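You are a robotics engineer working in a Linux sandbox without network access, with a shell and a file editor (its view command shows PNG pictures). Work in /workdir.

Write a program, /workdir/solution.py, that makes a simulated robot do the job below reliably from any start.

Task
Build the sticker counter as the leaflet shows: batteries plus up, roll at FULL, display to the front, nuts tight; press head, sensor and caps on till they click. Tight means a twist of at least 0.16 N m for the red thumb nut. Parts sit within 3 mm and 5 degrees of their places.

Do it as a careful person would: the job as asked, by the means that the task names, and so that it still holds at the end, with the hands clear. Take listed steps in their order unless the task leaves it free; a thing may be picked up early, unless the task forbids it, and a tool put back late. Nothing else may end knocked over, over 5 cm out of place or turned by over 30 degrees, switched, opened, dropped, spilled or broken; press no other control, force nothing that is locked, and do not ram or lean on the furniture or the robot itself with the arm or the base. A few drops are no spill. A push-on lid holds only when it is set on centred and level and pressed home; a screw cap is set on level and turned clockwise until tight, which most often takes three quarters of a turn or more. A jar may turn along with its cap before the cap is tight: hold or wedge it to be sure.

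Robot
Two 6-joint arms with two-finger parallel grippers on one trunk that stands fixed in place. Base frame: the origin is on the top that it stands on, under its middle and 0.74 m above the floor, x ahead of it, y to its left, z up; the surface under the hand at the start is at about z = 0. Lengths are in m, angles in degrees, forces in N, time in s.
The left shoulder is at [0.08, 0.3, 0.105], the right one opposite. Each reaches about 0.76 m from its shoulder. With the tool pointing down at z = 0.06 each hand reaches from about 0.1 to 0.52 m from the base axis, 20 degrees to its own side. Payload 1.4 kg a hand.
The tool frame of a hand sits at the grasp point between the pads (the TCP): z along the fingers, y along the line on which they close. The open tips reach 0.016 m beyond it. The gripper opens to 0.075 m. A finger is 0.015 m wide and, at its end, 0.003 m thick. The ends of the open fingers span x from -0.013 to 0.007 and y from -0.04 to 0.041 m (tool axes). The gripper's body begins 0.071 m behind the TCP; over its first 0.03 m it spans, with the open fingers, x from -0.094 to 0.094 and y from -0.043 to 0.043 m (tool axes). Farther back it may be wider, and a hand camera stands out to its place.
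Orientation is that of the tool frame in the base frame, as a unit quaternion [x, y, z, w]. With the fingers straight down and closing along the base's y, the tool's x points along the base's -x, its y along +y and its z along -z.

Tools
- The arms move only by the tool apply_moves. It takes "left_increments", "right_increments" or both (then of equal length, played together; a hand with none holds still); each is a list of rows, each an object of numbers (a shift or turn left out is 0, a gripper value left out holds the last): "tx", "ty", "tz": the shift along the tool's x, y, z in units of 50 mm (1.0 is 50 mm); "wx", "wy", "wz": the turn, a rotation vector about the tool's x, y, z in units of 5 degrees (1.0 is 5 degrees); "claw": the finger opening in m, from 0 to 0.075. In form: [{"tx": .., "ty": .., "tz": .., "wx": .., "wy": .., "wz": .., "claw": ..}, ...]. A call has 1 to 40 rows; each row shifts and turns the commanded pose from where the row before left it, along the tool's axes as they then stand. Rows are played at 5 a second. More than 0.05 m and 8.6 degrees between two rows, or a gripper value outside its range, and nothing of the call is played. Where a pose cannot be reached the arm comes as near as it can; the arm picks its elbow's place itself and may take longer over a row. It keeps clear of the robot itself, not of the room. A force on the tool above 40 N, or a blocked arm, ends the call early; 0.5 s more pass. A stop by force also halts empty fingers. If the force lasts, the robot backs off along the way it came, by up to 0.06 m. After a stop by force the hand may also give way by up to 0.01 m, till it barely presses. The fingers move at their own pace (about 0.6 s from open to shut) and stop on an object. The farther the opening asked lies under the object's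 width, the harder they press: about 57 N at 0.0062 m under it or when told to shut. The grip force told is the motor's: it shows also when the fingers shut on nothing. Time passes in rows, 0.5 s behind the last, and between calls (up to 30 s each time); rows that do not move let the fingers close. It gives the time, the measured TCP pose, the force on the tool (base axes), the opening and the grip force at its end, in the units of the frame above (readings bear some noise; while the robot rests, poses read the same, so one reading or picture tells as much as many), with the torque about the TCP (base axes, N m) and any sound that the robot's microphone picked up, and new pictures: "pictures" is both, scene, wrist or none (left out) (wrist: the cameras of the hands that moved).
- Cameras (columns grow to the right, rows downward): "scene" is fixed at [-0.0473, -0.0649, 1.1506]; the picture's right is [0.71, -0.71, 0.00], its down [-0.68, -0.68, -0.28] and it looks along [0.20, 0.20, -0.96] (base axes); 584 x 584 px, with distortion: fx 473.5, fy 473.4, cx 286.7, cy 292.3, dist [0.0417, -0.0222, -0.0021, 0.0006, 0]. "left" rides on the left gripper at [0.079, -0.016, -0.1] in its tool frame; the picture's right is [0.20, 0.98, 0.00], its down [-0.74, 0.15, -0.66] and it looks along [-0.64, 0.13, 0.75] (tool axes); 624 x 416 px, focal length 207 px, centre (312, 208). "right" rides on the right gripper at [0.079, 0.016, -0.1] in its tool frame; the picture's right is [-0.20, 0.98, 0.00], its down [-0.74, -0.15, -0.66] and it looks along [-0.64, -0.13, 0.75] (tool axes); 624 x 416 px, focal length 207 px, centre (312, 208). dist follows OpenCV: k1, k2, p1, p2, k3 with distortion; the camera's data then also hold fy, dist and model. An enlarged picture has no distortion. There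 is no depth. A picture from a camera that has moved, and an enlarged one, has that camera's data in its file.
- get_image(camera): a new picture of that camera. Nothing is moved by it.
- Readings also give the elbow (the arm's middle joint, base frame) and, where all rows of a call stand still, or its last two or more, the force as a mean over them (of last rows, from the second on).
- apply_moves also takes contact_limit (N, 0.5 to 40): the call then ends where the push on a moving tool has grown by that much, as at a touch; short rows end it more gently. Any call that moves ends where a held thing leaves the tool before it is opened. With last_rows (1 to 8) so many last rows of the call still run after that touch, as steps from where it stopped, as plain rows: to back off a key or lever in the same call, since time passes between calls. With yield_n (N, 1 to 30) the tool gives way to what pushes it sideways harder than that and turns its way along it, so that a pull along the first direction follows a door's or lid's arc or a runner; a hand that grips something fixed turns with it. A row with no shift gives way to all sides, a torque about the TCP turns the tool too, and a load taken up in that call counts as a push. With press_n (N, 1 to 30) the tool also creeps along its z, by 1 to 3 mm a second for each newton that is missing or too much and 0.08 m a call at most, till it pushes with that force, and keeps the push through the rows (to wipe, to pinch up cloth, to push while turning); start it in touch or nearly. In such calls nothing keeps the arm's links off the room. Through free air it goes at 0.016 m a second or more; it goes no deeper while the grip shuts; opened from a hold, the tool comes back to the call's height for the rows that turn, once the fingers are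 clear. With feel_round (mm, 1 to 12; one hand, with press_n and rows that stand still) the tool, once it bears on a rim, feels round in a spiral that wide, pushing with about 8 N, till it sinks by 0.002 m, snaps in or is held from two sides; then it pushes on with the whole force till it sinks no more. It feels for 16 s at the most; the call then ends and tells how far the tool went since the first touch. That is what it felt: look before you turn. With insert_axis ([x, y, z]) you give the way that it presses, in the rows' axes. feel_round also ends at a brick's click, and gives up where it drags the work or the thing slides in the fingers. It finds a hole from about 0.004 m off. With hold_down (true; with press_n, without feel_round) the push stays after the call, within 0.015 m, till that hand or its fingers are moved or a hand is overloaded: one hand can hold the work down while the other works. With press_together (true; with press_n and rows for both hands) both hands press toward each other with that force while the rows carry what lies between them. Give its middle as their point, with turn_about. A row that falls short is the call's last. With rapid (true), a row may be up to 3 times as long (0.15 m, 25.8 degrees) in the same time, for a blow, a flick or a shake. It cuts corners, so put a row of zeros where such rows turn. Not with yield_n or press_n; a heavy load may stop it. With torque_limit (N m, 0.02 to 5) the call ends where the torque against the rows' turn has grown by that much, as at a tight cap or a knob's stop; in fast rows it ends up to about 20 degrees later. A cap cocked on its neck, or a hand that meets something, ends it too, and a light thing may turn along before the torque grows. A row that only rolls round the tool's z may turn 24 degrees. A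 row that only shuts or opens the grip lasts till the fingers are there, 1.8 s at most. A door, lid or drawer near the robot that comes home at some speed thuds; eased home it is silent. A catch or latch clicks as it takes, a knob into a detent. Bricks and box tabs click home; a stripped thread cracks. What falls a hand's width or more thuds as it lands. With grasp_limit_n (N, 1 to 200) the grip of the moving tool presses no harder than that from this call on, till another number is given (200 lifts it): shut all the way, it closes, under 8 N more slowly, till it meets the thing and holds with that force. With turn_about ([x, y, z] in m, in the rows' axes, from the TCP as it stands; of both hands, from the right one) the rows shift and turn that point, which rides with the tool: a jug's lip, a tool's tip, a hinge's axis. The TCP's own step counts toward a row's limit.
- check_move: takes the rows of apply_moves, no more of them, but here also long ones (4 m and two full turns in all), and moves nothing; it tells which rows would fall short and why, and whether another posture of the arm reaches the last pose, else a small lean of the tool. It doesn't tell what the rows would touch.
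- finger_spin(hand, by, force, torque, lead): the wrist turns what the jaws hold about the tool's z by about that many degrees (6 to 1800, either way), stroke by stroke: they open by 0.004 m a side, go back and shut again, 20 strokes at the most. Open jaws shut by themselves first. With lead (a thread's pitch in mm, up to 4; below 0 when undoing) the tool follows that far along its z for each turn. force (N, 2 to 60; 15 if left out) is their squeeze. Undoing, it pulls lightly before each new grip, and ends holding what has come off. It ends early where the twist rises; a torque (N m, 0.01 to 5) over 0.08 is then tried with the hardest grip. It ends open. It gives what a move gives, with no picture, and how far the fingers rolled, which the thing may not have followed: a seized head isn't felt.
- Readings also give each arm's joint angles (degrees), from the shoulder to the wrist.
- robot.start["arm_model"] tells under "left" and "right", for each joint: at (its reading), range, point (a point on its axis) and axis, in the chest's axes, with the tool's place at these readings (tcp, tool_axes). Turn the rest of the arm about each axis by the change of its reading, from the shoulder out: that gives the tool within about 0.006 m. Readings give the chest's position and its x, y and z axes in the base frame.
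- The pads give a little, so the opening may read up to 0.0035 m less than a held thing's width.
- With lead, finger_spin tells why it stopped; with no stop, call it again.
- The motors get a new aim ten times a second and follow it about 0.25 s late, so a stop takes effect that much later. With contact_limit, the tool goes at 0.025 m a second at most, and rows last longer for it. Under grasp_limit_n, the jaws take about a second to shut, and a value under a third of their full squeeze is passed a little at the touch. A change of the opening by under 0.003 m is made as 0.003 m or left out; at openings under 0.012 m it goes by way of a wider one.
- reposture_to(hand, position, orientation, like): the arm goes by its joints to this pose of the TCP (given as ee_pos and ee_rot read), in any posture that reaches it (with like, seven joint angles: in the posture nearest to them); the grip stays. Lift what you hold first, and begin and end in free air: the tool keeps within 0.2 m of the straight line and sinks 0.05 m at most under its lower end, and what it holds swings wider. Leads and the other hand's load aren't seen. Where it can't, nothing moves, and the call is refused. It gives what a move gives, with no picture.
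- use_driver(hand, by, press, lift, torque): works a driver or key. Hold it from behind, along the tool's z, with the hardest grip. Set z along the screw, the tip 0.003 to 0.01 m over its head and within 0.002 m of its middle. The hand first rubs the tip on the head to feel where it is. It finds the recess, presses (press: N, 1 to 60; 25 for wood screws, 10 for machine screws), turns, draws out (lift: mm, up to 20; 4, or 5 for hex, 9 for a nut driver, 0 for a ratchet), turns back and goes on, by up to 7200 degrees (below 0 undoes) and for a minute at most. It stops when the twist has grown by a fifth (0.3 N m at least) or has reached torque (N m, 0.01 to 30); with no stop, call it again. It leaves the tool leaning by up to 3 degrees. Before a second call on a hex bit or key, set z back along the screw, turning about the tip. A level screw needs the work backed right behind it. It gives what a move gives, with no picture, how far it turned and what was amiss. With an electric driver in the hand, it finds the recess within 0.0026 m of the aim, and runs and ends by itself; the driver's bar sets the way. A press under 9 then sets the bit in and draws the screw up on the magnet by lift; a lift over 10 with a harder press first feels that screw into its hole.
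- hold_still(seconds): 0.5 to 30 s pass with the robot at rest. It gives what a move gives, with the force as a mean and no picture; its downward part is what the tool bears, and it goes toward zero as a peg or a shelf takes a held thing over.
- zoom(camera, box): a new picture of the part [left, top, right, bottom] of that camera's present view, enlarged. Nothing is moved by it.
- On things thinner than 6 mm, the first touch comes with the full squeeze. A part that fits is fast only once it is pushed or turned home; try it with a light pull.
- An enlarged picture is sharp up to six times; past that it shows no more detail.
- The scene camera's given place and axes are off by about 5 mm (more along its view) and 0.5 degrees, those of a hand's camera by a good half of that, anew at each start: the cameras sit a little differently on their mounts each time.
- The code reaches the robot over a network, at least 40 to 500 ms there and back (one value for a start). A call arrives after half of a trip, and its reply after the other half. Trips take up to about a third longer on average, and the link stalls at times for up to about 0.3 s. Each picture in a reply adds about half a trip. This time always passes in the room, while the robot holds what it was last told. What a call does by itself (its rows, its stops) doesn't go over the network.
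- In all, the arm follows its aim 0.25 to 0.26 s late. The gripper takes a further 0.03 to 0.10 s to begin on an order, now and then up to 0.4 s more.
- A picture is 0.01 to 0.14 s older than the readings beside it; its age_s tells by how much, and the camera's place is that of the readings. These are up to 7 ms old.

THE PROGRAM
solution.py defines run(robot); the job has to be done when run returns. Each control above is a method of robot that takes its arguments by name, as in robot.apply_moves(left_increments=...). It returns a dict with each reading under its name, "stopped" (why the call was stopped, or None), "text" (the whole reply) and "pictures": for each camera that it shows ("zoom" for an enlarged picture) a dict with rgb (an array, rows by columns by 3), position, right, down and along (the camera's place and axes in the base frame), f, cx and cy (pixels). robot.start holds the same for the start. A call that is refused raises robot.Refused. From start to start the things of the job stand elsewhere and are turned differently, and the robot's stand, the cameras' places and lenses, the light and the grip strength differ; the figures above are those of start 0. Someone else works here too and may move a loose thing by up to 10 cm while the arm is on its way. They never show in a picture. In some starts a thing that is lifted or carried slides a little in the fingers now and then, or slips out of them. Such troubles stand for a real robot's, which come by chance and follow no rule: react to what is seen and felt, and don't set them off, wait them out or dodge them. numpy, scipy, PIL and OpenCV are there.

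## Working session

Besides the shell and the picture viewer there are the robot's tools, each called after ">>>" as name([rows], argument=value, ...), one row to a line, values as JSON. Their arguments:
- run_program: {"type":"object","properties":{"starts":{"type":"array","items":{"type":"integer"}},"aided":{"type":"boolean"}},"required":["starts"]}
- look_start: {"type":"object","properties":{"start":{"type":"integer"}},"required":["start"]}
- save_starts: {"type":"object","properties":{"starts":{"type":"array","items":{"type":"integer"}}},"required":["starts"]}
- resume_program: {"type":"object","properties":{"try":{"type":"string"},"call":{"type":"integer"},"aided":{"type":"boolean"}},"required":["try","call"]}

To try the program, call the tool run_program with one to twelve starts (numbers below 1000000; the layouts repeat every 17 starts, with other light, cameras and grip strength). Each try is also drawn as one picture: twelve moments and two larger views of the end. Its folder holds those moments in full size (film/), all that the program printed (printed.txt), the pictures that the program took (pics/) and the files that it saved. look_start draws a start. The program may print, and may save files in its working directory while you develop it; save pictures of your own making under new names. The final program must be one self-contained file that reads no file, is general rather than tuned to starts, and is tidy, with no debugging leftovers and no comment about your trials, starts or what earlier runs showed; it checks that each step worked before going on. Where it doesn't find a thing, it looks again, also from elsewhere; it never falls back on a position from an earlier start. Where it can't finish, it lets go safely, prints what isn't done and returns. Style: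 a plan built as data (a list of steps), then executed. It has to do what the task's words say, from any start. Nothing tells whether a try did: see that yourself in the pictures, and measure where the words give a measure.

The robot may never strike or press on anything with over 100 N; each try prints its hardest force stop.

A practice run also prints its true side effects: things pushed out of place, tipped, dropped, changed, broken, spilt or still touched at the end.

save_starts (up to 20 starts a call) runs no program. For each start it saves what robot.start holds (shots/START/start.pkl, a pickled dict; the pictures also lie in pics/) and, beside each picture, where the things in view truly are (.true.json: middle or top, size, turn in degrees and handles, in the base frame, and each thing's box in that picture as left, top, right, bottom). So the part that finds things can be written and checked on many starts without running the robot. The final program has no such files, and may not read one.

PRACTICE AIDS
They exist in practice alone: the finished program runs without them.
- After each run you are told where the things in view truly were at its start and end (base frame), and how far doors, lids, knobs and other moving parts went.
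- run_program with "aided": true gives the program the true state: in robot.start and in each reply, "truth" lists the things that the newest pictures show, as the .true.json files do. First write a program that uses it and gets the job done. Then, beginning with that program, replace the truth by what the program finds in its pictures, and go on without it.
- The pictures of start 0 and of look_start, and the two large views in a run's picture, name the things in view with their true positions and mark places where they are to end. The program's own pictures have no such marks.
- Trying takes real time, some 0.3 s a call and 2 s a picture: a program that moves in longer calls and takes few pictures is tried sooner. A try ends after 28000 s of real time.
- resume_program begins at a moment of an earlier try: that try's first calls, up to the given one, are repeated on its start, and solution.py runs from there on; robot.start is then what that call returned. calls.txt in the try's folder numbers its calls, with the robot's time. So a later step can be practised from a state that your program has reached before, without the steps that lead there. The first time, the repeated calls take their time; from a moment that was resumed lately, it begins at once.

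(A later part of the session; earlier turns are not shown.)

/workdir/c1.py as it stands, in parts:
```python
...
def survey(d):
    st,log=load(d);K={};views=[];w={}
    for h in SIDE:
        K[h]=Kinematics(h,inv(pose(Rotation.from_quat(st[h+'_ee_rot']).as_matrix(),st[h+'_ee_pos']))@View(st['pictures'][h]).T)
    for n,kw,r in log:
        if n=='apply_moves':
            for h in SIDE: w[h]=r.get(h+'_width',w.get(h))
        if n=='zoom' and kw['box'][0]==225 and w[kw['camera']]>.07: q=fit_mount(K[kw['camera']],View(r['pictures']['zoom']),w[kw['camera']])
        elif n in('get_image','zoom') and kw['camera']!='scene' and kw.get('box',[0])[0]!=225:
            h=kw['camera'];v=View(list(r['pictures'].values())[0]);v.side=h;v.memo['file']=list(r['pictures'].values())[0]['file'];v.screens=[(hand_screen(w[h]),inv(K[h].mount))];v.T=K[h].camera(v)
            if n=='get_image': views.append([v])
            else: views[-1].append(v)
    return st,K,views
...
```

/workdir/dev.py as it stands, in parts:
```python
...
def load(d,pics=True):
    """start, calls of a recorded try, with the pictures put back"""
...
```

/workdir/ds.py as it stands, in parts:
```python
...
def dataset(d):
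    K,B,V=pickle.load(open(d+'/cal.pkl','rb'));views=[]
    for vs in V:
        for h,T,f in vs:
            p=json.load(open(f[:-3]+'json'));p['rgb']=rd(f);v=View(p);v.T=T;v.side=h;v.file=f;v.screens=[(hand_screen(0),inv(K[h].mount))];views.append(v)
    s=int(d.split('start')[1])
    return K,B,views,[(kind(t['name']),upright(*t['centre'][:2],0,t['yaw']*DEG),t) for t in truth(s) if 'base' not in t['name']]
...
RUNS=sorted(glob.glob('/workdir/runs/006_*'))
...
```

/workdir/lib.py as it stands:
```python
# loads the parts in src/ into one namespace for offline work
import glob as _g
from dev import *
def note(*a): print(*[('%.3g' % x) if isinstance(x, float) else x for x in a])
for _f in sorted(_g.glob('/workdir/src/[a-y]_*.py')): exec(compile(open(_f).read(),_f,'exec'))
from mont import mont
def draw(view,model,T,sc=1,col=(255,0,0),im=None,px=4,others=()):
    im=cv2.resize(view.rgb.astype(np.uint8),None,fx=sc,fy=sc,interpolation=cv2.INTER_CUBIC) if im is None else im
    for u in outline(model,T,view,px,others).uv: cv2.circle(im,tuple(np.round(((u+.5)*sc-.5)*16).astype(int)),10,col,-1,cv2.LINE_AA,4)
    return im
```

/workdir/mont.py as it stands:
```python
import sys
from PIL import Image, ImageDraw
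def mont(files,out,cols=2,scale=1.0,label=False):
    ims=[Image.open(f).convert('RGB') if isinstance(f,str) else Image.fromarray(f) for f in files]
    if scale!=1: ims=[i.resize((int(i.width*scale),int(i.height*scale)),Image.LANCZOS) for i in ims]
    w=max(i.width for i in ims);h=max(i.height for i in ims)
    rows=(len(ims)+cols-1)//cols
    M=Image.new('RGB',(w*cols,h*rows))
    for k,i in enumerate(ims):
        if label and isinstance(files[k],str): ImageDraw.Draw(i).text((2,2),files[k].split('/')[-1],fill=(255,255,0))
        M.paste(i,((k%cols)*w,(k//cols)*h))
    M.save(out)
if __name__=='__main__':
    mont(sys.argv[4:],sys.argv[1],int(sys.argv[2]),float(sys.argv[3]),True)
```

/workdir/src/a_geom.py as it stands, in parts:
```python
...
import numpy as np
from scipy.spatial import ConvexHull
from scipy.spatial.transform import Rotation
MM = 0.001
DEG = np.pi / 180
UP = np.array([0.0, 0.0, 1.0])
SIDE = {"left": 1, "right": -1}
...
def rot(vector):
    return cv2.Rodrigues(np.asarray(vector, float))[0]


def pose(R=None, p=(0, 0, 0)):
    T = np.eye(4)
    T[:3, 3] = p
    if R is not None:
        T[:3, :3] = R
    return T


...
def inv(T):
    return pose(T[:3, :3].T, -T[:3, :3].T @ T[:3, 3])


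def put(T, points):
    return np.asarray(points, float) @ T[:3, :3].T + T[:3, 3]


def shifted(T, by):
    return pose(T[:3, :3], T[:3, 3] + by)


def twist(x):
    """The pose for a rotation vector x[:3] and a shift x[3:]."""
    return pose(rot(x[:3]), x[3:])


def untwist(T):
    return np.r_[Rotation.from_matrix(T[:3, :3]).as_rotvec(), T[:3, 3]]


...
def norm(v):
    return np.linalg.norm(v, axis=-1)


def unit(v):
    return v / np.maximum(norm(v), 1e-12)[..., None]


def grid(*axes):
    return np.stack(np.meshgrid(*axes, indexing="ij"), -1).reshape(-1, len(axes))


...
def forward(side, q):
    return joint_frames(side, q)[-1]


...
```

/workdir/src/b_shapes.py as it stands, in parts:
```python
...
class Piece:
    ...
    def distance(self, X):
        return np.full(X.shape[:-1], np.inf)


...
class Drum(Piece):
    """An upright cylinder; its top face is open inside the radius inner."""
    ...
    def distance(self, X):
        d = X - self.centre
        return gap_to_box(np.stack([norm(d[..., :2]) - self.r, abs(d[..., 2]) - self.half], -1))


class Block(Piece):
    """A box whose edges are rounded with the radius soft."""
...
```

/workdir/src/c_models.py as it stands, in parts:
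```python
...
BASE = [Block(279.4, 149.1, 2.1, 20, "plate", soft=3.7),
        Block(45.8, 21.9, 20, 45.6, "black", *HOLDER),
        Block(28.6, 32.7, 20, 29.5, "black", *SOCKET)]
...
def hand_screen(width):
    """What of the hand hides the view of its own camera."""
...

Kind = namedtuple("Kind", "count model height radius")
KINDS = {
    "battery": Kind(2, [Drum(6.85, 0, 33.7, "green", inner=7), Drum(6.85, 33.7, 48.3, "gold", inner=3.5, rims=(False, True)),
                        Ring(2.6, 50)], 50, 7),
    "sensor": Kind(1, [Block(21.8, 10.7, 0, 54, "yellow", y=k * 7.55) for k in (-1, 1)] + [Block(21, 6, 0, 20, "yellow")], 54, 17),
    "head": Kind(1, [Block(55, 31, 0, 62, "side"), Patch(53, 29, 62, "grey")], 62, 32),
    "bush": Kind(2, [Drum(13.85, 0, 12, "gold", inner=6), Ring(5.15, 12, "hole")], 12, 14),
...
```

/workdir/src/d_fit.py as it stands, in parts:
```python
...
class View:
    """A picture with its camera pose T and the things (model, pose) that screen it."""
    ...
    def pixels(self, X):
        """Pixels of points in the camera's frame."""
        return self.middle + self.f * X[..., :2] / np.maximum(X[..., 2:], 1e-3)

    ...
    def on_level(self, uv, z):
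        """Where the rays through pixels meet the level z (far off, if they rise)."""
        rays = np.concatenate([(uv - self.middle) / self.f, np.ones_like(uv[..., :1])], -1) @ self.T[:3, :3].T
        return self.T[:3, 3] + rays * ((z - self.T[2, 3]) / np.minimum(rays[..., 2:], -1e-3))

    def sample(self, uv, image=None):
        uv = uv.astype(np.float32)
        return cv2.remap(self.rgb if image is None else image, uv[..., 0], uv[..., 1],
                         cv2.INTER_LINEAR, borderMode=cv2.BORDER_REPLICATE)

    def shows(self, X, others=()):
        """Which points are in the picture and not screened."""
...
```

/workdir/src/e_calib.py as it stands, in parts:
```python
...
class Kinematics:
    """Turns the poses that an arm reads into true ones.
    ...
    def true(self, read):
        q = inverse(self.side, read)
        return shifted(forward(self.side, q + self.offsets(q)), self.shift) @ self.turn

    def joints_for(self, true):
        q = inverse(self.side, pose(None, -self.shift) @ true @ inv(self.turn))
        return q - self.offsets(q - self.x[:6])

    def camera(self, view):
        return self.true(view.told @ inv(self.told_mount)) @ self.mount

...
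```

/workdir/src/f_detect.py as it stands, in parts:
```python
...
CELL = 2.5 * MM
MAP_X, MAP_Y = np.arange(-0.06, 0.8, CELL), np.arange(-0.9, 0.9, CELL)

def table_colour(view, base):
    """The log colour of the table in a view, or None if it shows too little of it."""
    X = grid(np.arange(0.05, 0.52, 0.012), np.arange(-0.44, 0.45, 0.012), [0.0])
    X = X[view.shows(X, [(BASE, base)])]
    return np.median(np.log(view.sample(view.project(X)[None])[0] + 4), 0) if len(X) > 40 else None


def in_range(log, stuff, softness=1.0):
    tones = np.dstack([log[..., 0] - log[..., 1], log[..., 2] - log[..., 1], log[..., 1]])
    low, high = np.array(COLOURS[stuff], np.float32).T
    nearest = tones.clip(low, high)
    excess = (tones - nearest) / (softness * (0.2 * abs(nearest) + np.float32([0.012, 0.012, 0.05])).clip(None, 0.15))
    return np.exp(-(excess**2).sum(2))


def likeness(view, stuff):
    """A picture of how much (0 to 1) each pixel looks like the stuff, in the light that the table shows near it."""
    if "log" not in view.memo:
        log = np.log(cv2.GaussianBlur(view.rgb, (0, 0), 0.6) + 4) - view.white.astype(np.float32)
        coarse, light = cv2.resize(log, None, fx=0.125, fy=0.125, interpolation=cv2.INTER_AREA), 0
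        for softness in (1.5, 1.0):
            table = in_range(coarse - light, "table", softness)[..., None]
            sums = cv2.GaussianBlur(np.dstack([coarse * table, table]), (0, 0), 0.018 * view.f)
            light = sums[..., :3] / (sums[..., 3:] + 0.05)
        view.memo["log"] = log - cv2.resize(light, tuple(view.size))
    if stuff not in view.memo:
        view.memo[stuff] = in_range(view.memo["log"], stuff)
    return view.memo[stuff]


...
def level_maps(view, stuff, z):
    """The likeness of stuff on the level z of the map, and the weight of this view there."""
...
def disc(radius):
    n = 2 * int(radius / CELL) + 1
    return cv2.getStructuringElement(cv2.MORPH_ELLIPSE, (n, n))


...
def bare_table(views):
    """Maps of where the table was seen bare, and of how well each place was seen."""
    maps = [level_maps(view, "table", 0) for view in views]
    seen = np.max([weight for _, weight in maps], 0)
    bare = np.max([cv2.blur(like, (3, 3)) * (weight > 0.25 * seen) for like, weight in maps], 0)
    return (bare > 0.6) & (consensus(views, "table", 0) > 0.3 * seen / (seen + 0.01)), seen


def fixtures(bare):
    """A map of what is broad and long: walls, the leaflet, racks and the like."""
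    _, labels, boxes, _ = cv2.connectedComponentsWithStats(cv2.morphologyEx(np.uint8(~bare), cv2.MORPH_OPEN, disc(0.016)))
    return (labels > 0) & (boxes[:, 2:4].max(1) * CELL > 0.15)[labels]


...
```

```bash
cd /workdir; cut -c1-260 runs/007_start0/notes.txt
```

```text
[0] from lib import *
de
[1]  t 2 cmd [300. 460. 130.] read [299.9 460.4 130.2] err [-0.1  0.4  0.2] [0.22 0.06 0.2 ] F [1.7, 0.1, 0.7] 
[2]  t 3.1 cmd [300. 460.  80.] read [300.7 461.1  82.4] err [0.7 1.1 2.4] [ 0.28 -0.17  0.06] F [0.5, 0.6, -0.1] 
[3] rest t 3.9 cmd [300. 460.  80.] read [300.6 461.   82.3] err [0.6 1.  2.3] [ 0.28 -0.17 -0.05] F [0.1, 0.4, 0.7] 
[4] rest t 4.8 cmd [300. 460.  80.] read [300.6 461.   82.3] err [0.6 1.  2.3] [ 0.28 -0.17 -0.05] F [0.1, 0.6, -0.4] 
[5] rest t 5.6 cmd [300. 460.  80.] read [300.6 461.   82.2] err [0.6 1.  2.2] [ 0.28 -0.17 -0.05] F [-0.1, 0.1, 0.0] 
[6] nudge t 6.5 cmd [300.5 460.   80. ] read [301. 461.  81.] err [0.5 1.  1. ] [ 0.28 -0.17 -0.05] F [0.2, 0.0, 0.3] 
[7] nudge t 7.3 cmd [301. 460.  80.] read [301.  460.9  81. ] err [0.  0.9 1. ] [ 0.28 -0.17 -0.05] F [-0.5, 0.3, 0.1] 
[8] nudge t 8.1 cmd [301.5 460.   80. ] read [301.  460.9  81. ] err [-0.5  0.9  1. ] [ 0.28 -0.17 -0.05] F [-0.6, -0.6, 0.9] 
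[9] nudge t 9 cmd [302. 460.  80.] read [301.5 460.1  81. ] err [-0.5  0.1  1. ] [ 0.25 -0.05 -0.16] F [-0.2, 0.3, 0.7] 
[10] nudge t 9.8 cmd [302.5 460.   80. ] read [301.5 460.1  80.6] err [-1.   0.1  0.6] [ 0.25 -0.05 -0.16] F [-0.6, -0.2, -0.4] 
[11] nudge t 10.7 cmd [303. 460.  80.] read [301.6 460.1  80.6] err [-1.4  0.1  0.6] [ 0.25 -0.05 -0.16] F [-1.2, -0.1, 0.1] 
[12] nudge t 11.5 cmd [303.5 460.   80. ] read [301.9 460.3  81. ] err [-1.6  0.3  1. ] [ 0.25 -0.05 -0.16] F [-1.1, 0.1, 0.3] 
[13] nudge t 12.4 cmd [304. 460.  80.] read [302.6 460.9  81.2] err [-1.4  0.9  1.2] [ 0.28 -0.17 -0.16] F [-0.9, -1.5, -0.2] 
[14] nudge t 13.2 cmd [303.5 460.   80. ] read [302.7 460.8  81.1] err [-0.8  0.8  1.1] [ 0.28 -0.17 -0.16] F [-0.1, -0.3, 0.6] 
[15] nudge t 14.2 cmd [303. 460.  80.] read [301.7 460.2  80.4] err [-1.3  0.2  0.4] [ 0.22  0.06 -0.16] F [-0.8, -1.1, 0.2] 
[16] nudge t 15.1 cmd [302.5 460.   80. ] read [301.5 460.1  80.4] err [-1.   0.1  0.4] [ 0.22  0.06 -0.16] F [-0.5, 0.5, 1.2] 
[17] nudge t 15.9 cmd [302. 460.  80.] read [301.1 460.1  79.9] err [-0.9  0.1 -0.1] [ 0.19  0.17 -0.16] F [0.5, -0.5, -0.5] 
[18] nudge t 16.8 cmd [301.5 460.   80. ] read [301.1 460.1  79.8] err [-0.4  0.1 -0.2] [ 0.19  0.17 -0.16] F [0.6, 0.5, -0.4] 
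[19] nudge t 17.6 cmd [301. 460.  80.] read [300.9 460.1  79.9] err [-0.1  0.1 -0.1] [ 0.19  0.17 -0.16] F [0.7, 0.5, 0.4] 
[20] nudge t 18.5 cmd [300.5 460.   80. ] read [300.9 460.1  79.9] err [ 0.4  0.1 -0.1] [ 0.19  0.17 -0.16] F [0.4, 0.9, 0.5] 
[21] nudge t 19.3 cmd [300. 460.  80.] read [300.9 460.1  79.9] err [ 0.9  0.1 -0.1] [ 0.19  0.17 -0.16] F [0.6, 0.2, 0.7] 
[22] nudge t 20.2 cmd [300.  460.5  80. ] read [300.2 460.4  79.8] err [ 0.2 -0.1 -0.2] [0.22 0.06 0.06] F [1.1, -0.3, 0.5] 
[23] nudge t 21 cmd [300. 461.  80.] read [300.8 460.8  80.4] err [ 0.8 -0.2  0.4] [0.22 0.06 0.06] F [0.5, 0.7, 0.2] 
[24] nudge t 21.9 cmd [300.  461.5  80. ] read [300.5 461.2  80.6] err [ 0.5 -0.3  0.6] [0.22 0.06 0.06] F [-0.4, -0.2, -0.5] 
[25] nudge t 22.7 cmd [300. 462.  80.] read [300.9 462.4  81.3] err [0.9 0.4 1.3] [ 0.25 -0.05  0.06] F [-0.8, 0.4, 0.1] 
[26] nudge t 23.5 cmd [300.  462.5  80. ] read [301.3 462.4  81.4] err [ 1.3 -0.1  1.4] [ 0.28 -0.17  0.06] F [-0.7, -0.4, -0.5] 
[27] nudge t 24.4 cmd [300. 463.  80.] read [301.1 462.8  81.1] err [ 1.1 -0.2  1.1] [ 0.28 -0.17  0.06] F [-1.0, -1.2, -0.5] 
[28] nudge t 25.2 cmd [300.  463.5  80. ] read [301.  462.9  81.1] err [ 1.  -0.6  1.1] [ 0.28 -0.17  0.06] F [-0.1, 0.0, 0.6] 
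[29] nudge t 26.1 cmd [300. 464.  80.] read [301.  462.9  81.1] err [ 1.  -1.1  1.1] [ 0.28 -0.17  0.06] F [-0.7, -0.3, -0.4] 
[30] nudge t 26.9 cmd [300.  463.5  80. ] read [300.3 462.2  80.6] err [ 0.3 -1.3  0.6] [0.22 0.06 0.06] F [1.1, 0.2, 0.8] 
[31] nudge t 27.8 cmd [300. 463.  80.] read [300.3 462.2  80.5] err [ 0.3 -0.8  0.5] [0.22 0.06 0.06] F [0.0, 0.5, -0.5] 
[32] nudge t 28.6 cmd [300.  462.5  80. ] read [300.3 462.2  80.5] err [ 0.3 -0.3  0.5] [0.22 0.06 0.06] F [0.3, 0.6, 0.2] 
[33] nudge t 29.5 cmd [300. 462.  80.] read [299.9 461.6  80.3] err [-0.1 -0.4  0.3] [ 0.22  0.06 -0.05] F [0.5, 0.6, -0.9] 
[34] nudge t 30.3 cmd [300.  461.5  80. ] read [299.9 461.5  80.3] err [-0.1  0.   0.3] [ 0.22  0.06 -0.05] F [1.8, -1.0, 0.5] 
[35] nudge t 31.1 cmd [300. 461.  80.] read [299.8 461.5  80.3] err [-0.2  0.5  0.3] [ 0.22  0.06 -0.05] F [1.0, 1.1, -0.3] 
[36] nudge t 32 cmd [300.  460.5  80. ] read [300.5 460.8  80.2] err [0.5 0.3 0.2] [ 0.22  0.06 -0.16] F [0.4, 0.8, 0.1] 
[37] nudge t 32.8 cmd [300. 460.  80.] read [300.4 460.9  80.2] err [0.4 0.9 0.2] [ 0.22  0.06 -0.16] F [0.3, 0.1, 0.4] 
[38] nudge t 33.7 cmd [300.  460.   80.5] read [300.6 460.4  80.4] err [ 0.6  0.4 -0.1] [ 0.22  0.06 -0.27] F [0.1, 0.6, -0.6] 
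[39] nudge t 34.5 cmd [300. 460.  81.] read [300.7 460.4  80.4] err [ 0.7  0.4 -0.6] [ 0.22  0.06 -0.27] F [-0.4, 0.6, -0.9] 
[40] nudge t 35.4 cmd [300.  460.   81.5] read [300.6 460.6  80.5] err [ 0.6  0.6 -1. ] [ 0.22  0.06 -0.27] F [-0.2, -0.4, -0.6] 
[41] nudge t 36.2 cmd [300. 460.  82.] read [300.2 460.4  80.9] err [ 0.2  0.4 -1.1] [ 0.25 -0.05 -0.27] F [1.0, 1.2, 1.0] 
[42] nudge t 37.1 cmd [300.  460.   82.5] read [300.3 460.6  81.2] err [ 0.3  0.6 -1.3] [ 0.22  0.06 -0.16] F [0.0, 0.9, -1.1] 
[43] nudge t 37.9 cmd [300. 460.  83.] read [301.  460.3  81.9] err [ 1.   0.3 -1.1] [ 0.25 -0.05 -0.27] F [-0.3, -0.9, -0.5] 
[44] nudge t 38.8 cmd [300.  460.   83.5] read [300.9 460.5  82.6] err [ 0.9  0.5 -0.9] [ 0.25 -0.05 -0.27] F [-0.1, -0.1, -0.7] 
[45] nudge t 39.6 cmd [300. 460.  84.] read [301.2 461.1  84.2] err [1.2 1.1 0.2] [ 0.25 -0.05 -0.16] F [-0.9, -0.2, 0.2] 
[46] nudge t 40.5 cmd [300.  460.   83.5] read [301.2 461.   84.1] err [1.2 1.  0.6] [ 0.25 -0.05 -0.16] F [0.0, -0.5, 0.5] 
[47] nudge t 41.3 cmd [300. 460.  83.] read [300.4 460.3  83. ] err [ 0.4  0.3 -0. ] [ 0.22  0.06 -0.27] F [0.6, -0.4, -0.1] 
[48] nudge t 42.2 cmd [300.  460.   82.5] read [300.4 460.2  83. ] err [0.4 0.2 0.5] [ 0.22  0.06 -0.27] F [0.0, 1.0, 0.1] 
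[49] nudge t 43 cmd [300. 460.  82.] read [300.2 460.1  82.4] err [0.2 0.1 0.4] [ 0.11  0.03 -0.16] F [-0.3, -0.9, 0.5] 
[50] nudge t 43.9 cmd [300.  460.   81.5] read [299.2 459.9  81.5] err [-0.8 -0.1 -0. ] [ 0.08  0.14 -0.16] F [0.4, 0.8, 1.0] 
[51] nudge t 44.7 cmd [300. 460.  81.] read [299.1 460.1  81.5] err [-0.9  0.1  0.5] [ 0.08  0.14 -0.16] F [-0.4, 0.1, 0.0] 
[52] nudge t 45.6 cmd [300.  460.   80.5] read [299.1 460.1  81.5] err [-0.9  0.1  1. ] [ 0.08  0.14 -0.16] F [-0.1, 0.6, -0.9] 
[53] nudge t 46.4 cmd [300. 460.  80.] read [299.3 460.4  81. ] err [-0.7  0.4  1. ] [ 0.11  0.03 -0.16] F [-0.1, 0.4, 1.1] 
[54] down t 48.2 cmd [300. 460.  50.] read [299.7 460.3  50.4] err [-0.3  0.3  0.4] [ 0.22  0.06 -0.27] F [-0.1, 0.8, 0.5] 
[55] up t 50.3 cmd [300. 460.  80.] read [300.5 460.9  80.1] err [0.5 0.9 0.1] [ 0.25 -0.05 -0.16] F [-0.2, -1.3, -1.2] 
[56] down t 52.1 cmd [300. 460.  50.] read [298.5 459.9  52.2] err [-1.5 -0.1  2.2] [ 0.22  0.06 -0.16] F [-0.4, 0.8, 0.3] 
[57] up t 54.2 cmd [300. 460.  80.] read [300.1 460.3  79.6] err [ 0.1  0.3 -0.4] [ 0.22  0.06 -0.16] F [-0.9, 0.1, -0.5] 
[58] down t 56 cmd [300. 460.  50.] read [300.4 460.8  52.2] err [0.4 0.8 2.2] [ 0.22  0.06 -0.27] F [1.1, -0.5, -0.7] 
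[59] up t 58.1 cmd [300. 460.  80.] read [300.5 459.9  79.2] err [ 0.5 -0.1 -0.8] [ 0.25 -0.05 -0.16] F [-1.0, -0.2, -0.1] 
[60] down t 59.1 cmd [300. 460.  35.] read [298.3 459.3  35.2] err [-1.7 -0.7  0.2] [ 0.25 -0.05 -0.16] F [-0.6, 0.2, -1.2] 
[61] touch t 62.2 cmd [300. 460.  -5.] read [299.7 460.5  17.1] err [-0.3  0.5 22.1] [ 0.25 -0.05 -0.16] F [-1.0, -0.4, 1.8] stopped in row 12 (left hand): the force on the tool changed by as much as was asked; the commanded pose now lies on the row's line, as
[61]     ["left joints allow a turn about the tool's z of: [120.0, -130.0]", "stopped in row 12 (left hand): the force on the tool changed by as much as was asked; the commanded pose now lies on the row's line, as far along as the tool got"]
[62] rest t 63.1 cmd [300. 460.  -5.] read [299.7 460.5  17.1] err [-0.3  0.5 22.1] [ 0.25 -0.05 -0.16] F [-0.3, 0.1, 1.5] 
[63] rest t 64 cmd [300. 460.  -5.] read [299.7 460.5  17.1] err [-0.3  0.5 22.1] [ 0.25 -0.05 -0.16] F [-0.1, 0.1, 0.7] 
[64] up20 t 64.8 cmd [300. 460.  15.] read [300.7 460.7  33.4] err [ 0.7  0.7 18.4] [ 0.22  0.06 -0.16] F [0.1, -0.2, -0.7] 
[65] press t 68.4 cmd [300.7 460.7  33.4] read [300.5 460.4  16.6] err [ -0.2  -0.3 -16.8] [ 0.    0.   -0.11] F [0.4, 0.7, 8.7] 
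[65]     ["left joints allow a turn about the tool's z of: [120.0, -130.0]"]
[66] rest t 69.3 cmd [300.7 460.7  33.4] read [300.5 460.4  16.6] err [ -0.2  -0.3 -16.8] [ 0.    0.   -0.11] F [-0.3, -0.6, 8.6] 
[67] up20 t 70.1 cmd [300.7 460.7  53.4] read [301.  460.6  32.5] err [  0.3  -0.1 -20.9] [-0.14  0.08 -0.11] F [-0.1, 0.2, -1.5] 
[68] touch t 71.9 cmd [301.  460.6  -7.5] read [300.  460.6  17.4] err [-1.   0.  24.9] [ 0.14 -0.08  0.11] F [-0.6, -0.1, 0.8] stopped in row 6 (left hand): the force on the tool changed by as much as was asked; the commanded pose now lies on the row's line, 
[68]     ["left joints allow a turn about the tool's z of: [120.0, -130.0]", "stopped in row 6 (left hand): the force on the tool changed by as much as was asked; the commanded pose now lies on the row's line, as far along as the tool got"]
[69] rest t 72.8 cmd [301.  460.6  -7.5] read [300.3 460.2  17.1] err [-0.7 -0.4 24.6] [ 0.14 -0.08 -0.  ] F [-1.7, 0.0, 1.6] 
[70] up20 t 73.6 cmd [301.  460.6  12.5] read [300.6 460.7  35. ] err [-0.4  0.1 22.5] [0.11 0.03 0.11] F [0.5, 0.4, -0.6] 
[71] push t 75.5 cmd [300.6 460.7   5. ] read [300.2 459.7  15.4] err [-0.4 -1.  10.4] [ 0.06 -0.22 -0.11] F [0.4, 1.4, 25.2] 
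[72] rest t 76.3 cmd [300.6 460.7   5. ] read [300.1 459.7  15.4] err [-0.5 -1.  10.4] [ 0.03 -0.11 -0.11] F [1.5, 1.7, 23.3] 
[73] up30 t 77.2 cmd [300.6 460.7  35. ] read [300.  460.2  34.9] err [-0.6 -0.5 -0.1] [-0.11 -0.03  0.  ] F [0.3, 0.0, -0.4] 
```

```bash
cd /workdir; python3 -c "
from mont import mont
mont(['shots/%d/pics/000_scene.png'%s for s in (1,3,6,8,11,14)],'v/a.png',3,.9,True)"; ls shots/1/pics; cat shots/1/pics/000_scene.json | head -c 900
```

```text
000_left.json
000_left.png
000_left.true.json
000_right.json
000_right.png
000_right.true.json
000_scene.json
000_scene.png
000_scene.true.json
{"position": [-0.1785, 0.0445, 1.5155], "right": [0.4017, -0.9158, 0.0], "down": [-0.8683, -0.3809, -0.3177], "along": [0.291, 0.1276, -0.9482], "f": 600.6, "cx": 286.7, "cy": 292.3, "fy": 600.5, "dist": [0.0417, -0.0222, -0.0021, 0.0006, 0], "model": "radial", "age_s": 0.047}
```

View /workdir/v/a.png

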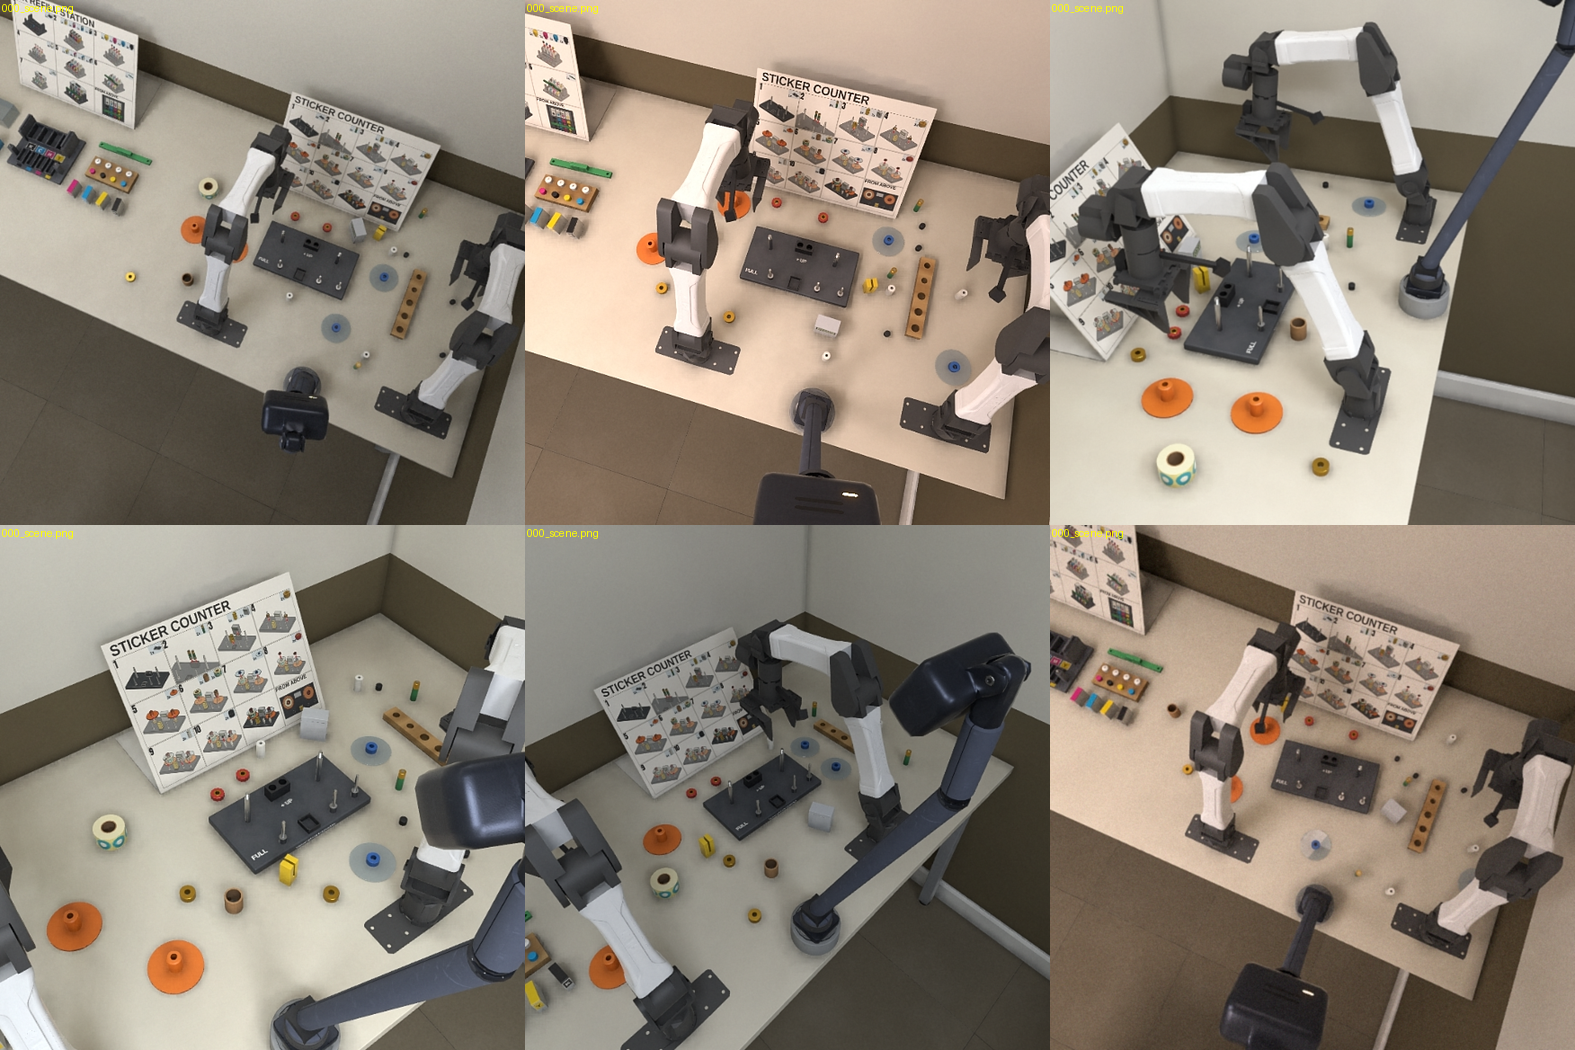

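```bash
cd /workdir; cat > src/g_arm.py <<'EOF'

# ---------------------------------------------------------------- the arms

ROW_NAMES = ("wx", "wy", "wz", "tx", "ty", "tz")
ROW_UNITS = np.repeat([5 * DEG, 50 * MM], 3)
STIFFNESS = 2300.0  # N/m, of the arm against a push from below


class Setback(Exception):
    """A step did not go as meant."""


def line(start, end, step):
    """Poses from start to end that lie at most step (and 7 degrees) apart."""
    turn, shift = untwist(inv(start) @ end)[:3], end[:3, 3] - start[:3, 3]
    n = int(max(norm(shift) / step, norm(turn) / (7 * DEG))) + 1
    return [shifted(start @ pose(rot(turn * k / n)), shift * k / n) for k in range(1, n + 1)]


class Arm:
    """An arm with its gripper and camera.  It reads and aims in its own measure; all else is true."""

    def __init__(self, robot, side):
        self.robot, self.side, self.load = robot, side, None
        self.take(robot.start)
        self.aim = self.read
        self.kinematics = Kinematics(side, inv(self.read) @ View(robot.start["pictures"][side]).T)

    def take(self, reply):
        side = self.side
        self.read = pose(Rotation.from_quat(reply[f"{side}_ee_rot"]).as_matrix(), reply[f"{side}_ee_pos"])
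        self.width, self.force = reply[f"{side}_width"], np.array(reply[f"{side}_ft_force"])
        self.text, self.stopped = reply.get("text", ""), reply.get("stopped")

    @property
    def T(self):
        return self.kinematics.true(self.read)

    def aim_for(self, T):
        return forward(self.side, self.kinematics.joints_for(T))

    def play(self, aims, claw=None, rest=0, **options):
        """Moves through the aims and then rests for some rows; tells whether it got through."""
        steps = [untwist(inv(a) @ b) for a, b in zip([self.aim, *aims], aims)] + [np.zeros(6)] * rest
        if not np.isfinite(steps).all():
            raise Setback("a pose is out of reach")
        rows = [dict(zip(ROW_NAMES, (step / ROW_UNITS).tolist())) for step in steps]
        if claw is not None:
            rows[0]["claw"] = float(np.clip(claw, 0, 0.075))
        for k in range(0, len(rows), 40):
            self.take(self.robot.apply_moves(**{f"{self.side}_increments": rows[k:k + 40]}, **options))
            if self.stopped:
                break
        self.aim = [self.aim, *aims][-1]
        if self.stopped or "press_n" in options:
            self.aim = shifted(self.read, -UP * self.force[2] / STIFFNESS)
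            note('   ', self.side, options, self.stopped, 'F', self.force, [l for l in self.text.split('\n')[1:] if not l.startswith(('left', 'right', 'chest', 'stopped'))])
        return not self.stopped

    def follow(self, joints, step, **options):
        """Moves freely through a close run of joint angles."""
        aims, last = [], self.aim
        for T, after in itertools.zip_longest(*(lambda p: (p, p[1:]))([forward(self.side, q) for q in joints])):
            if after is None or len(line(last, after, step)) > 1:
                aims += line(last, T, step)
                last = T
        done = self.play(aims, **options)
        self.recentre()
        return done

    def recentre(self):
        """In free air the hand rests near its aim; that keeps track of the aim."""
        lag = untwist(inv(self.aim) @ self.read)
        self.aim = self.aim @ twist(lag * (1 if norm(lag[3:]) > 4 * MM else 0.3))

    def move(self, goal, step=0.012, **options):
        """Moves along a straight line."""
        done = self.play([self.aim_for(T) for T in line(self.kinematics.true(self.aim), goal, step)], **options)
        if done:
            self.recentre()
        return done

    def shift(self, by, step=0.012, **options):
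        """Moves on from the present aim."""
        start = self.kinematics.true(self.aim)
        return self.play([self.aim_for(T) for T in line(start, shifted(start, by), step)], **options)

    def settle(self, place, within, tries=6):
        """Nudges the hand against the joints' friction till it stands over place."""
        for _ in range(tries):
            miss = (place - self.T[:3, 3]) * [1, 1, 0.4]
            if norm(miss) < within:
                break
            self.shift(0.8 * miss)
        note('   settled', _, (place - self.T[:3, 3]) / MM, 'bias', (self.aim - self.read)[:3, 3] / MM)

    def press(self, force, rows=8, **options):
        """Pushes straight down."""
        down = self.aim_for(shifted(self.T, -0.01 * UP))[:3, 3] - self.read[:3, 3]
        self.play([], rest=rows, press_n=force, insert_axis=(unit(down) @ self.aim[:3, :3]).tolist(), **options)

    def ease(self):
        """Takes the push off what the hand stands on."""
        for _ in range(3):
            if self.force[2] > 3:
                self.shift(UP * (self.force[2] - 1) / STIFFNESS)

    def grip(self, width, **options):
        self.play([], claw=width, rest=3, **options)

    def picture(self, around=None):
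        """A view of the hand's camera: the whole one, or one enlarged around some points."""
        view = self.view_of(self.robot.get_image(camera=self.side)) if around is None else self.view_of(
            self.robot.zoom(camera=self.side, box=self.box_around(around)))
        return view

    def box_around(self, X):
        Xc = put(inv(self.T @ self.kinematics.mount), X)
        uv = PICTURE / 2 + FOCAL * Xc[:, :2] / np.maximum(Xc[:, 2:], 0.02)
        size = PICTURE * np.clip((np.ptp(uv, axis=0) / PICTURE).max(), 1 / 6, 0.95)
        corner = np.clip((uv.min(0) + uv.max(0) - size) / 2, 0, PICTURE - size)
        return np.r_[corner, corner + size].astype(int).tolist()

    def view_of(self, reply):
        view = View(next(iter(reply["pictures"].values())))
        view.arm, view.T = self, self.kinematics.camera(view)
        view.screens = [(hand_screen(self.width), inv(self.kinematics.mount))]
        return view
EOF
python3 - <<'EOF'
import json,glob
for s in (0,1,6,8):
    for c in('left','right'):
        p=json.load(open(f'/workdir/shots/{s}/pics/000_{c}.json'));print(s,{k:p[k] for k in p if k not in('position','right','down','along')})
for f in sorted(glob.glob('/workdir/runs/006_start1/pics/*zoom.json'))[:7]: p=json.load(open(f));print({k:p[k] for k in p if k not in('position','right','down','along')})
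EOF
file runs/006_start1/pics/*zoom.png | head -7
```

```text
0 {'f': 207.2, 'cx': 312.0, 'cy': 208.0, 'age_s': 0.032}
0 {'f': 207.2, 'cx': 312.0, 'cy': 208.0, 'age_s': 0.047}
1 {'f': 207.2, 'cx': 312.0, 'cy': 208.0, 'age_s': 0.026}
1 {'f': 207.2, 'cx': 312.0, 'cy': 208.0, 'age_s': 0.048}
6 {'f': 207.2, 'cx': 312.0, 'cy': 208.0, 'age_s': 0.101}
6 {'f': 207.2, 'cx': 312.0, 'cy': 208.0, 'age_s': 0.113}
8 {'f': 207.2, 'cx': 312.0, 'cy': 208.0, 'age_s': 0.087}
8 {'f': 207.2, 'cx': 312.0, 'cy': 208.0, 'age_s': 0.079}
{'f': 743.0, 'cx': 312.0, 'cy': 208.0, 'age_s': 0.024}
{'f': 743.0, 'cx': 312.0, 'cy': 208.0, 'age_s': 0.043}
{'f': 743.0, 'cx': 312.0, 'cy': 208.0, 'age_s': 0.033}
{'f': 743.0, 'cx': 312.0, 'cy': 208.0, 'age_s': 0.042}
{'f': 359.1, 'cx': 540.8, 'cy': 360.5, 'age_s': 0.052}
{'f': 359.1, 'cx': 83.2, 'cy': 360.5, 'age_s': 0.03}
{'f': 359.1, 'cx': 540.8, 'cy': 360.5, 'age_s': 0.046}bash: file: command not found
```

```bash
cd /workdir; cat > t.py <<'EOF'
from ds import *
for d in RUNS[:5]:
    K,B,views,P=dataset(d);o=[]
    for i in range(0,len(views),3):
        f=views[i].rgb;a=np.log(f[:240,:360].mean());b=np.log(f[:240,264:].mean())
        o.append((np.log(views[i+1].rgb.mean())-a,np.log(views[i+2].rgb.mean())-b,table_colour(views[i],B)[1],np.log(f.mean())))
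    print(d);print(np.array(o).T)
EOF
python3 t.py
```

```text
/workdir/runs/006_start0
[[-0.17  0.01 -0.   -0.13 -0.07 -0.24 -0.1  -0.2  -0.15 -0.17 -0.16 -0.01 -0.22 -0.12]
 [-0.23 -0.04 -0.08 -0.04 -0.18 -0.25 -0.11 -0.2  -0.07 -0.16 -0.14 -0.05 -0.14 -0.13]
 [ 5.28  5.13  5.15  4.98  5.04  5.01  5.05  5.09  5.05  5.02  4.99  5.01  5.07  5.07]
 [ 4.86  4.88  4.9   4.77  4.89  4.78  4.7   4.74  4.66  4.66  4.75  4.66  4.8   4.73]]
/workdir/runs/006_start1
[[-0.07 -0.05  0.07 -0.14 -0.06 -0.03  0.08 -0.04 -0.1  -0.15  0.02 -0.02 -0.1  -0.1 ]
 [-0.04 -0.04 -0.04 -0.06  0.01  0.02 -0.04  0.04 -0.1  -0.12  0.07  0.03 -0.03 -0.1 ]
 [ 5.18  5.12  5.08  5.08  4.99  4.95  5.    5.09  5.23  5.18  5.01  5.17  5.26  5.25]
 [ 4.7   4.82  4.79  4.75  4.73  4.66  4.58  4.73  4.82  4.8   4.73  4.82  4.97  4.88]]
/workdir/runs/006_start10
[[-0.01 -0.02 -0.07 -0.1  -0.09  0.18  0.01 -0.03  0.06 -0.08  0.13 -0.05  0.03 -0.06]
 [ 0.   -0.06 -0.09 -0.1  -0.05  0.02 -0.04 -0.07  0.11 -0.03 -0.    0.03 -0.07 -0.1 ]
 [ 5.    5.03  5.03  5.03  4.95  4.81  4.95  5.01  4.87  4.93  5.04  5.19  5.15  5.09]
 [ 4.66  4.8   4.74  4.79  4.68  4.53  4.55  4.65  4.66  4.78  4.73  4.85  4.77  4.68]]
/workdir/runs/006_start11
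[[-0.02 -0.02 -0.03 -0.05 -0.05 -0.09 -0.    0.02 -0.11  0.07 -0.03 -0.06 -0.   -0.08]
 [-0.09  0.01 -0.08  0.01 -0.04 -0.06  0.   -0.06 -0.1  -0.05 -0.   -0.05 -0.01 -0.02]
 [ 5.17  5.16  5.16  5.1   5.15  5.12  5.1   4.88  5.    4.9   5.05  5.03  5.07  5.09]
 [ 4.81  4.91  4.85  4.83  4.82  4.85  4.71  4.52  4.73  4.67  4.7   4.71  4.71  4.66]]
/workdir/runs/006_start14
[[-0.08 -0.09 -0.01 -0.09  0.07 -0.09 -0.15 -0.1  -0.08  0.03  0.01 -0.03 -0.06 -0.08]
 [-0.08 -0.15 -0.08 -0.1  -0.01 -0.16 -0.14 -0.04 -0.03  0.   -0.03 -0.06 -0.02 -0.12]
 [ 5.09  5.07  5.04  5.03  4.95  4.98  5.08  4.94  4.91  4.87  4.83  4.95  4.97  4.98]
 [ 4.71  4.9   4.85  4.79  4.76  4.71  4.73  4.63  4.57  4.56  4.63  4.63  4.75  4.69]]
```

```bash
cd /workdir; python3 - <<'EOF'
import re
s=open('src/g_arm.py').read()
s=s.replace('''        self.kinematics = Kinematics(side, inv(self.read) @ View(robot.start["pictures"][side]).T)
''','''        self.lens, self.white = View(robot.start["pictures"][side]), None
        self.kinematics = Kinematics(side, inv(self.read) @ self.lens.T)
''')
a=s.index('    def picture(self')
s=s[:a]+'''    def picture(self, around=None):
        """A view of the hand's camera: the whole one, or one enlarged around some points."""
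        if around is None:
            reply = self.robot.get_image(camera=self.side)
        else:
            uv, whole = self.lens.pixels(put(inv(self.T @ self.kinematics.mount), around)), self.lens.size
            size = whole * np.clip((np.ptp(uv, axis=0) / whole).max(), 1 / 6, 0.95)
            corner = np.clip((uv.min(0) + uv.max(0) - size) / 2, 0, whole - size)
            reply = self.robot.zoom(camera=self.side, box=np.r_[corner, corner + size].astype(int).tolist())
        view = View(next(iter(reply["pictures"].values())))
        view.arm, view.T = self, self.kinematics.camera(view)
        view.screens = [(hand_screen(self.width), inv(self.kinematics.mount))]
        return view
'''
s=s.replace('''        aims, last = [], self.aim
        for T, after in itertools.zip_longest(*(lambda p: (p, p[1:]))([forward(self.side, q) for q in joints])):
            if after is None or len(line(last, after, step)) > 1:
                aims += line(last, T, step)
                last = T
        done = self.play(aims, **options)
''','''        aims, poses = [self.aim], [forward(self.side, q) for q in joints]
        for T, after in itertools.zip_longest(poses, poses[1:]):
            if after is None or len(line(aims[-1], after, step)) > 1:
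                aims += line(aims[-1], T, step)
        done = self.play(aims[1:], **options)
''')
open('src/g_arm.py','w').write(s)

s=open('src/f_detect.py').read()
a=s.index('def table_colour');b=s.index('def in_range')
s=s[:a]+'''def table_colour(view, things, white=None):
    """The log colour of the table in a view; white is what it mostly is for this camera."""
    uv = grid(np.arange(8.0, view.size[0], 12), np.arange(8.0, view.size[1], 12))
    X, log = view.on_level(uv, 0), np.log(view.sample(uv[None])[0] + 4)
    ok = (norm(X - view.T[:3, 3]) < 0.45) & view.shows(X, things)
    if white is None:
        return np.median(log[ok], 0)
    ok &= (np.ptp(log - white, axis=1) < 0.06) & (abs(log - white)[:, 1] < 0.6)
    return white + (np.percentile((log - white)[ok, 1], 55) if ok.sum() > 30 else 0)


'''+s[b:]
s=s.replace('''    if stuff not in view.memo:
        view.memo[stuff] = in_range(view.memo["log"], stuff)
    return view.memo[stuff]
''','''    if stuff not in view.memo:
        view.memo[stuff] = np.uint8(255 * in_range(view.memo["log"], stuff))
    return view.memo[stuff] * np.float32(1 / 255)
''')
open('src/f_detect.py','w').write(s)

s=open('src/c_models.py').read()
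s=s.replace('''Kind = namedtuple''','''def hand_points(width):
    """Points all over the hand, its camera and the wrist."""
    depths = [16, 11, 5, -2, -10, -19, -29, -40, -51, -62]
    backs = np.interp(depths, [-71, -19.5, 2, 16], [-84, -37, -17.4, -4.7])
    thicks = np.interp(depths, [-71, -44, -12, 16], [33, 21, 7.7, 2.8])
    fingers = [grid(np.linspace(back, 6.5, 3 + int(-back / 8)), k * (width / 2 / MM + np.array([0, thick])), [z])
               for z, back, thick in zip(depths, backs, thicks) for k in (-1, 1)]
    return MM * np.concatenate(fingers + [
        grid(np.linspace(-94, 20, 10), np.linspace(-55, 55, 9), [-71]),
        grid([-94, -37, 20], [-55, 0, 55], [-110, -150]), grid([-125, -10], [-40, 40], [-190, -240]),
        grid([40, 60, 78, 96], [-36, -12, 12, 36], [-84, -115])])


IDLE_HAND = [Block(90, 100, -71, 18, None, x=-35), Block(225, 115, -260, -71, None, x=-13)]
STAND = [Drum(55, 0, 600, None)] + [piece for y in (-300, 300) for piece in (
    Block(75, 205, 0, 8, None, 60, y), Drum(55, 0, 170, None, 60, y))]

Kind = namedtuple''')
open('src/c_models.py','w').write(s)
EOF
cat > src/h_world.py <<'EOF'

# ---------------------------------------------------------------- what is known of the table

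LEVELS = np.arange(0, 0.42, 0.01)
FAR = 0.04  # distances beyond this are all the same


class Thing:
    """The base or a part.  While held it has a grip (its pose in the tool), once fitted a seat (on the base)."""

    def __init__(self, kind, T, score=1.0):
        self.kind, self.T, self.score, self.grip, self.seat = kind, T, score, None, None
        self.model = BASE if kind == "base" else KINDS[kind].model
        self.radius, self.height = (0.16, 0.1) if kind == "base" else (KINDS[kind].radius * MM, KINDS[kind].height * MM)

    def box(self, margin):
        """The corners of a box around it."""
        r = self.radius + margin
        return put(self.T, grid([-r, r], [-r, r], [0, self.height]))

    def points(self):
        """Points all over it, in its own frame."""
        ticks = np.linspace(-self.radius, self.radius, 3 + 2 * int(self.radius / 0.008))
        X = grid(ticks, ticks, np.linspace(0, self.height, 4))
        return X[distance_to(self.model, X) < 2 * MM]


def distance_to(model, X):
    return np.min([piece.distance(X) for piece in model if piece.planes is not None], 0)


class World:
    def __init__(self):
        self.base, self.parts = None, []
        self.bare = np.zeros((len(MAP_X), len(MAP_Y)), bool)
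        self.seen = np.zeros(self.bare.shape, np.float32)
        self.roof = np.full(self.bare.shape, LEVELS[-1], np.float32)
        self.room = None

    def things(self, but=()):
        return [t for t in [self.base, *self.parts] if t is not None and t.grip is None and t not in but]

    def screens(self, but=()):
        return [(t.model, t.T) for t in self.things(but)]

    def loose(self, kind=None):
        return [t for t in self.parts if t.seat is None and t.grip is None and kind in (None, t.kind)]

    def move_base(self, T):
        self.base.T = T
        for part in self.parts:
            if part.seat is not None:
                part.T = T @ part.seat

    def footprints(self, margin):
        """A map of the ground that the known things take up."""
        X, taken = grid(MAP_X, MAP_Y, [0.002]), np.zeros(self.bare.size, bool)
        for thing in self.things():
            near = norm(X - thing.T[:3, 3]) < thing.radius + thing.height + margin
            taken[near] |= distance_to(thing.model, put(inv(thing.T), X[near])) < margin
        return taken.reshape(self.bare.shape)

    def learn(self, views):
        """Notes where the views show bare table; the air that they see it through is empty."""
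        bare, seen = bare_table(views)
        self.bare, self.seen = self.bare | bare, np.maximum(self.seen, seen)
        for view in views:
            like, weight = level_maps(view, "table", 0)
            through = cv2.erode(np.uint8(self.bare & (like > 0.4) & (weight > 0.03)), disc(2 * CELL))
            foot = (view.T[1::-1, 3] - [MAP_Y[0], MAP_X[0]]) / CELL
            for z in LEVELS[LEVELS < 0.6 * view.T[2, 3]]:
                k = 1 - z / view.T[2, 3]
                free = cv2.warpAffine(through, np.c_[k * np.eye(2), (1 - k) * foot], self.bare.shape[::-1]) > 0
                self.roof[free] = np.minimum(self.roof[free], z)

    def chart(self):
        """Works out how far each point is from what is not of the kit.  Broad things may rise steeply away from the robot."""
        own = (MAP_X[:, None] < 0.14) & (abs(MAP_Y) < 0.42)
        self.bare |= self.footprints(0.012)
        broad = fixtures(self.bare | own)
        odd = cv2.morphologyEx(np.uint8(~(self.bare | own | self.footprints(0.03))), cv2.MORPH_OPEN, disc(0.005))
        depth = np.zeros(broad.shape)
        for i in range(1, len(MAP_X)):
            depth[i] = broad[i] * (depth[i - 1] + CELL)
        self.top = np.minimum(self.roof, np.where(broad, 0.025 + 1.9 * depth, 0.065 * odd))
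        sideways = [cv2.distanceTransform(np.uint8(self.top[::2, ::2] <= z), cv2.DIST_L2, 5) * 2 * CELL - CELL for z in LEVELS]
        self.room = np.array([np.min([np.hypot(sideways[j].clip(0, FAR), max(LEVELS[k] - LEVELS[j] - 0.005, 0))
                                      for j in range(max(k - 4, 0), k + 1)], 0) for k in range(len(LEVELS))], np.float32)

    def clearance(self, X, but=(), more=()):
        """How far the points X are from the room, the robot's stand, the things and more (model, pose) pairs."""
        shape, X = X.shape[:-1], X.reshape(-1, 3)
        gap = np.full(len(X), FAR)
        if self.room is not None:
            index = [X[:, 2] / LEVELS[1], (X[:, 0] - MAP_X[0]) / (2 * CELL), (X[:, 1] - MAP_Y[0]) / (2 * CELL)]
            gap = map_coordinates(self.room, index, order=1, mode="nearest").astype(float)
        for model, T in [(STAND, np.eye(4)), *self.screens(but), *more]:
            solid = [piece for piece in model if piece.planes is not None]
            reach = max(norm(piece.centre) + np.linalg.norm(piece.half) + getattr(piece, "r", 0) for piece in solid)
            near = np.flatnonzero((abs(X[:, 0] - T[0, 3]) < reach + FAR) & (abs(X[:, 1] - T[1, 3]) < reach + FAR))
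            near = near[X[near, 2] < T[2, 3] + reach + FAR]
            gap[near] = np.minimum(gap[near], distance_to(solid, put(inv(T), X[near])))
        return gap.reshape(shape)
EOF
sed -i 's/^from scipy.spatial import ConvexHull/from scipy.ndimage import map_coordinates\nfrom scipy.spatial import ConvexHull/' src/a_geom.py
cat > w1.py <<'EOF'
from ds import *
import time
def prep(d):
    K,B,views,P=dataset(d);views=[v for v in views if v.f<300]
    for h in SIDE:
        V=[v for v in views if v.side==h];w=np.median([table_colour(v,[(BASE,B)]) for v in V],0)
        for v in V: v.white=table_colour(v,[(BASE,B)],w)
    return K,B,views,P
if __name__=='__main__':
  ims=[]
  for d in RUNS[::2]:
    K,B,views,P=prep(d);W=World();W.base=Thing('base',B);res=pickle.load(open(d+'/det.pkl','rb'))
    W.parts=[Thing(k,T,c) for k,C in res.items() for c,T in C[:KINDS[k].count] if c>.4]
    t=time.time();W.learn(views);t1=time.time();W.chart();print(d,t1-t,time.time()-t1)
    im=cv2.applyColorMap(np.uint8(np.sqrt(W.top/.41)*255),cv2.COLORMAP_JET)[...,::-1].copy();im[W.footprints(.001)]=255;ims.append(im[::-1,::-1].copy())
  mont(ims,'v/a.png',2,1)
EOF
python3 w1.py
```

```text
/workdir/runs/006_start0 1.487574815750122 0.7923429012298584
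/workdir/runs/006_start10 1.3514583110809326 0.7645549774169922
/workdir/runs/006_start14 1.2681970596313477 0.7971327304840088
/workdir/runs/006_start2 1.212796688079834 0.8240132331848145
/workdir/runs/006_start6 1.2691283226013184 0.7702908515930176
/workdir/runs/006_start8 1.2170794010162354 0.7924377918243408/workdir/src/h_world.py:86: RuntimeWarning: overflow encountered in multiply
  sideways = [cv2.distanceTransform(np.uint8(self.top[::2, ::2] <= z), cv2.DIST_L2, 5) * 2 * CELL - CELL for z in LEVELS]
```

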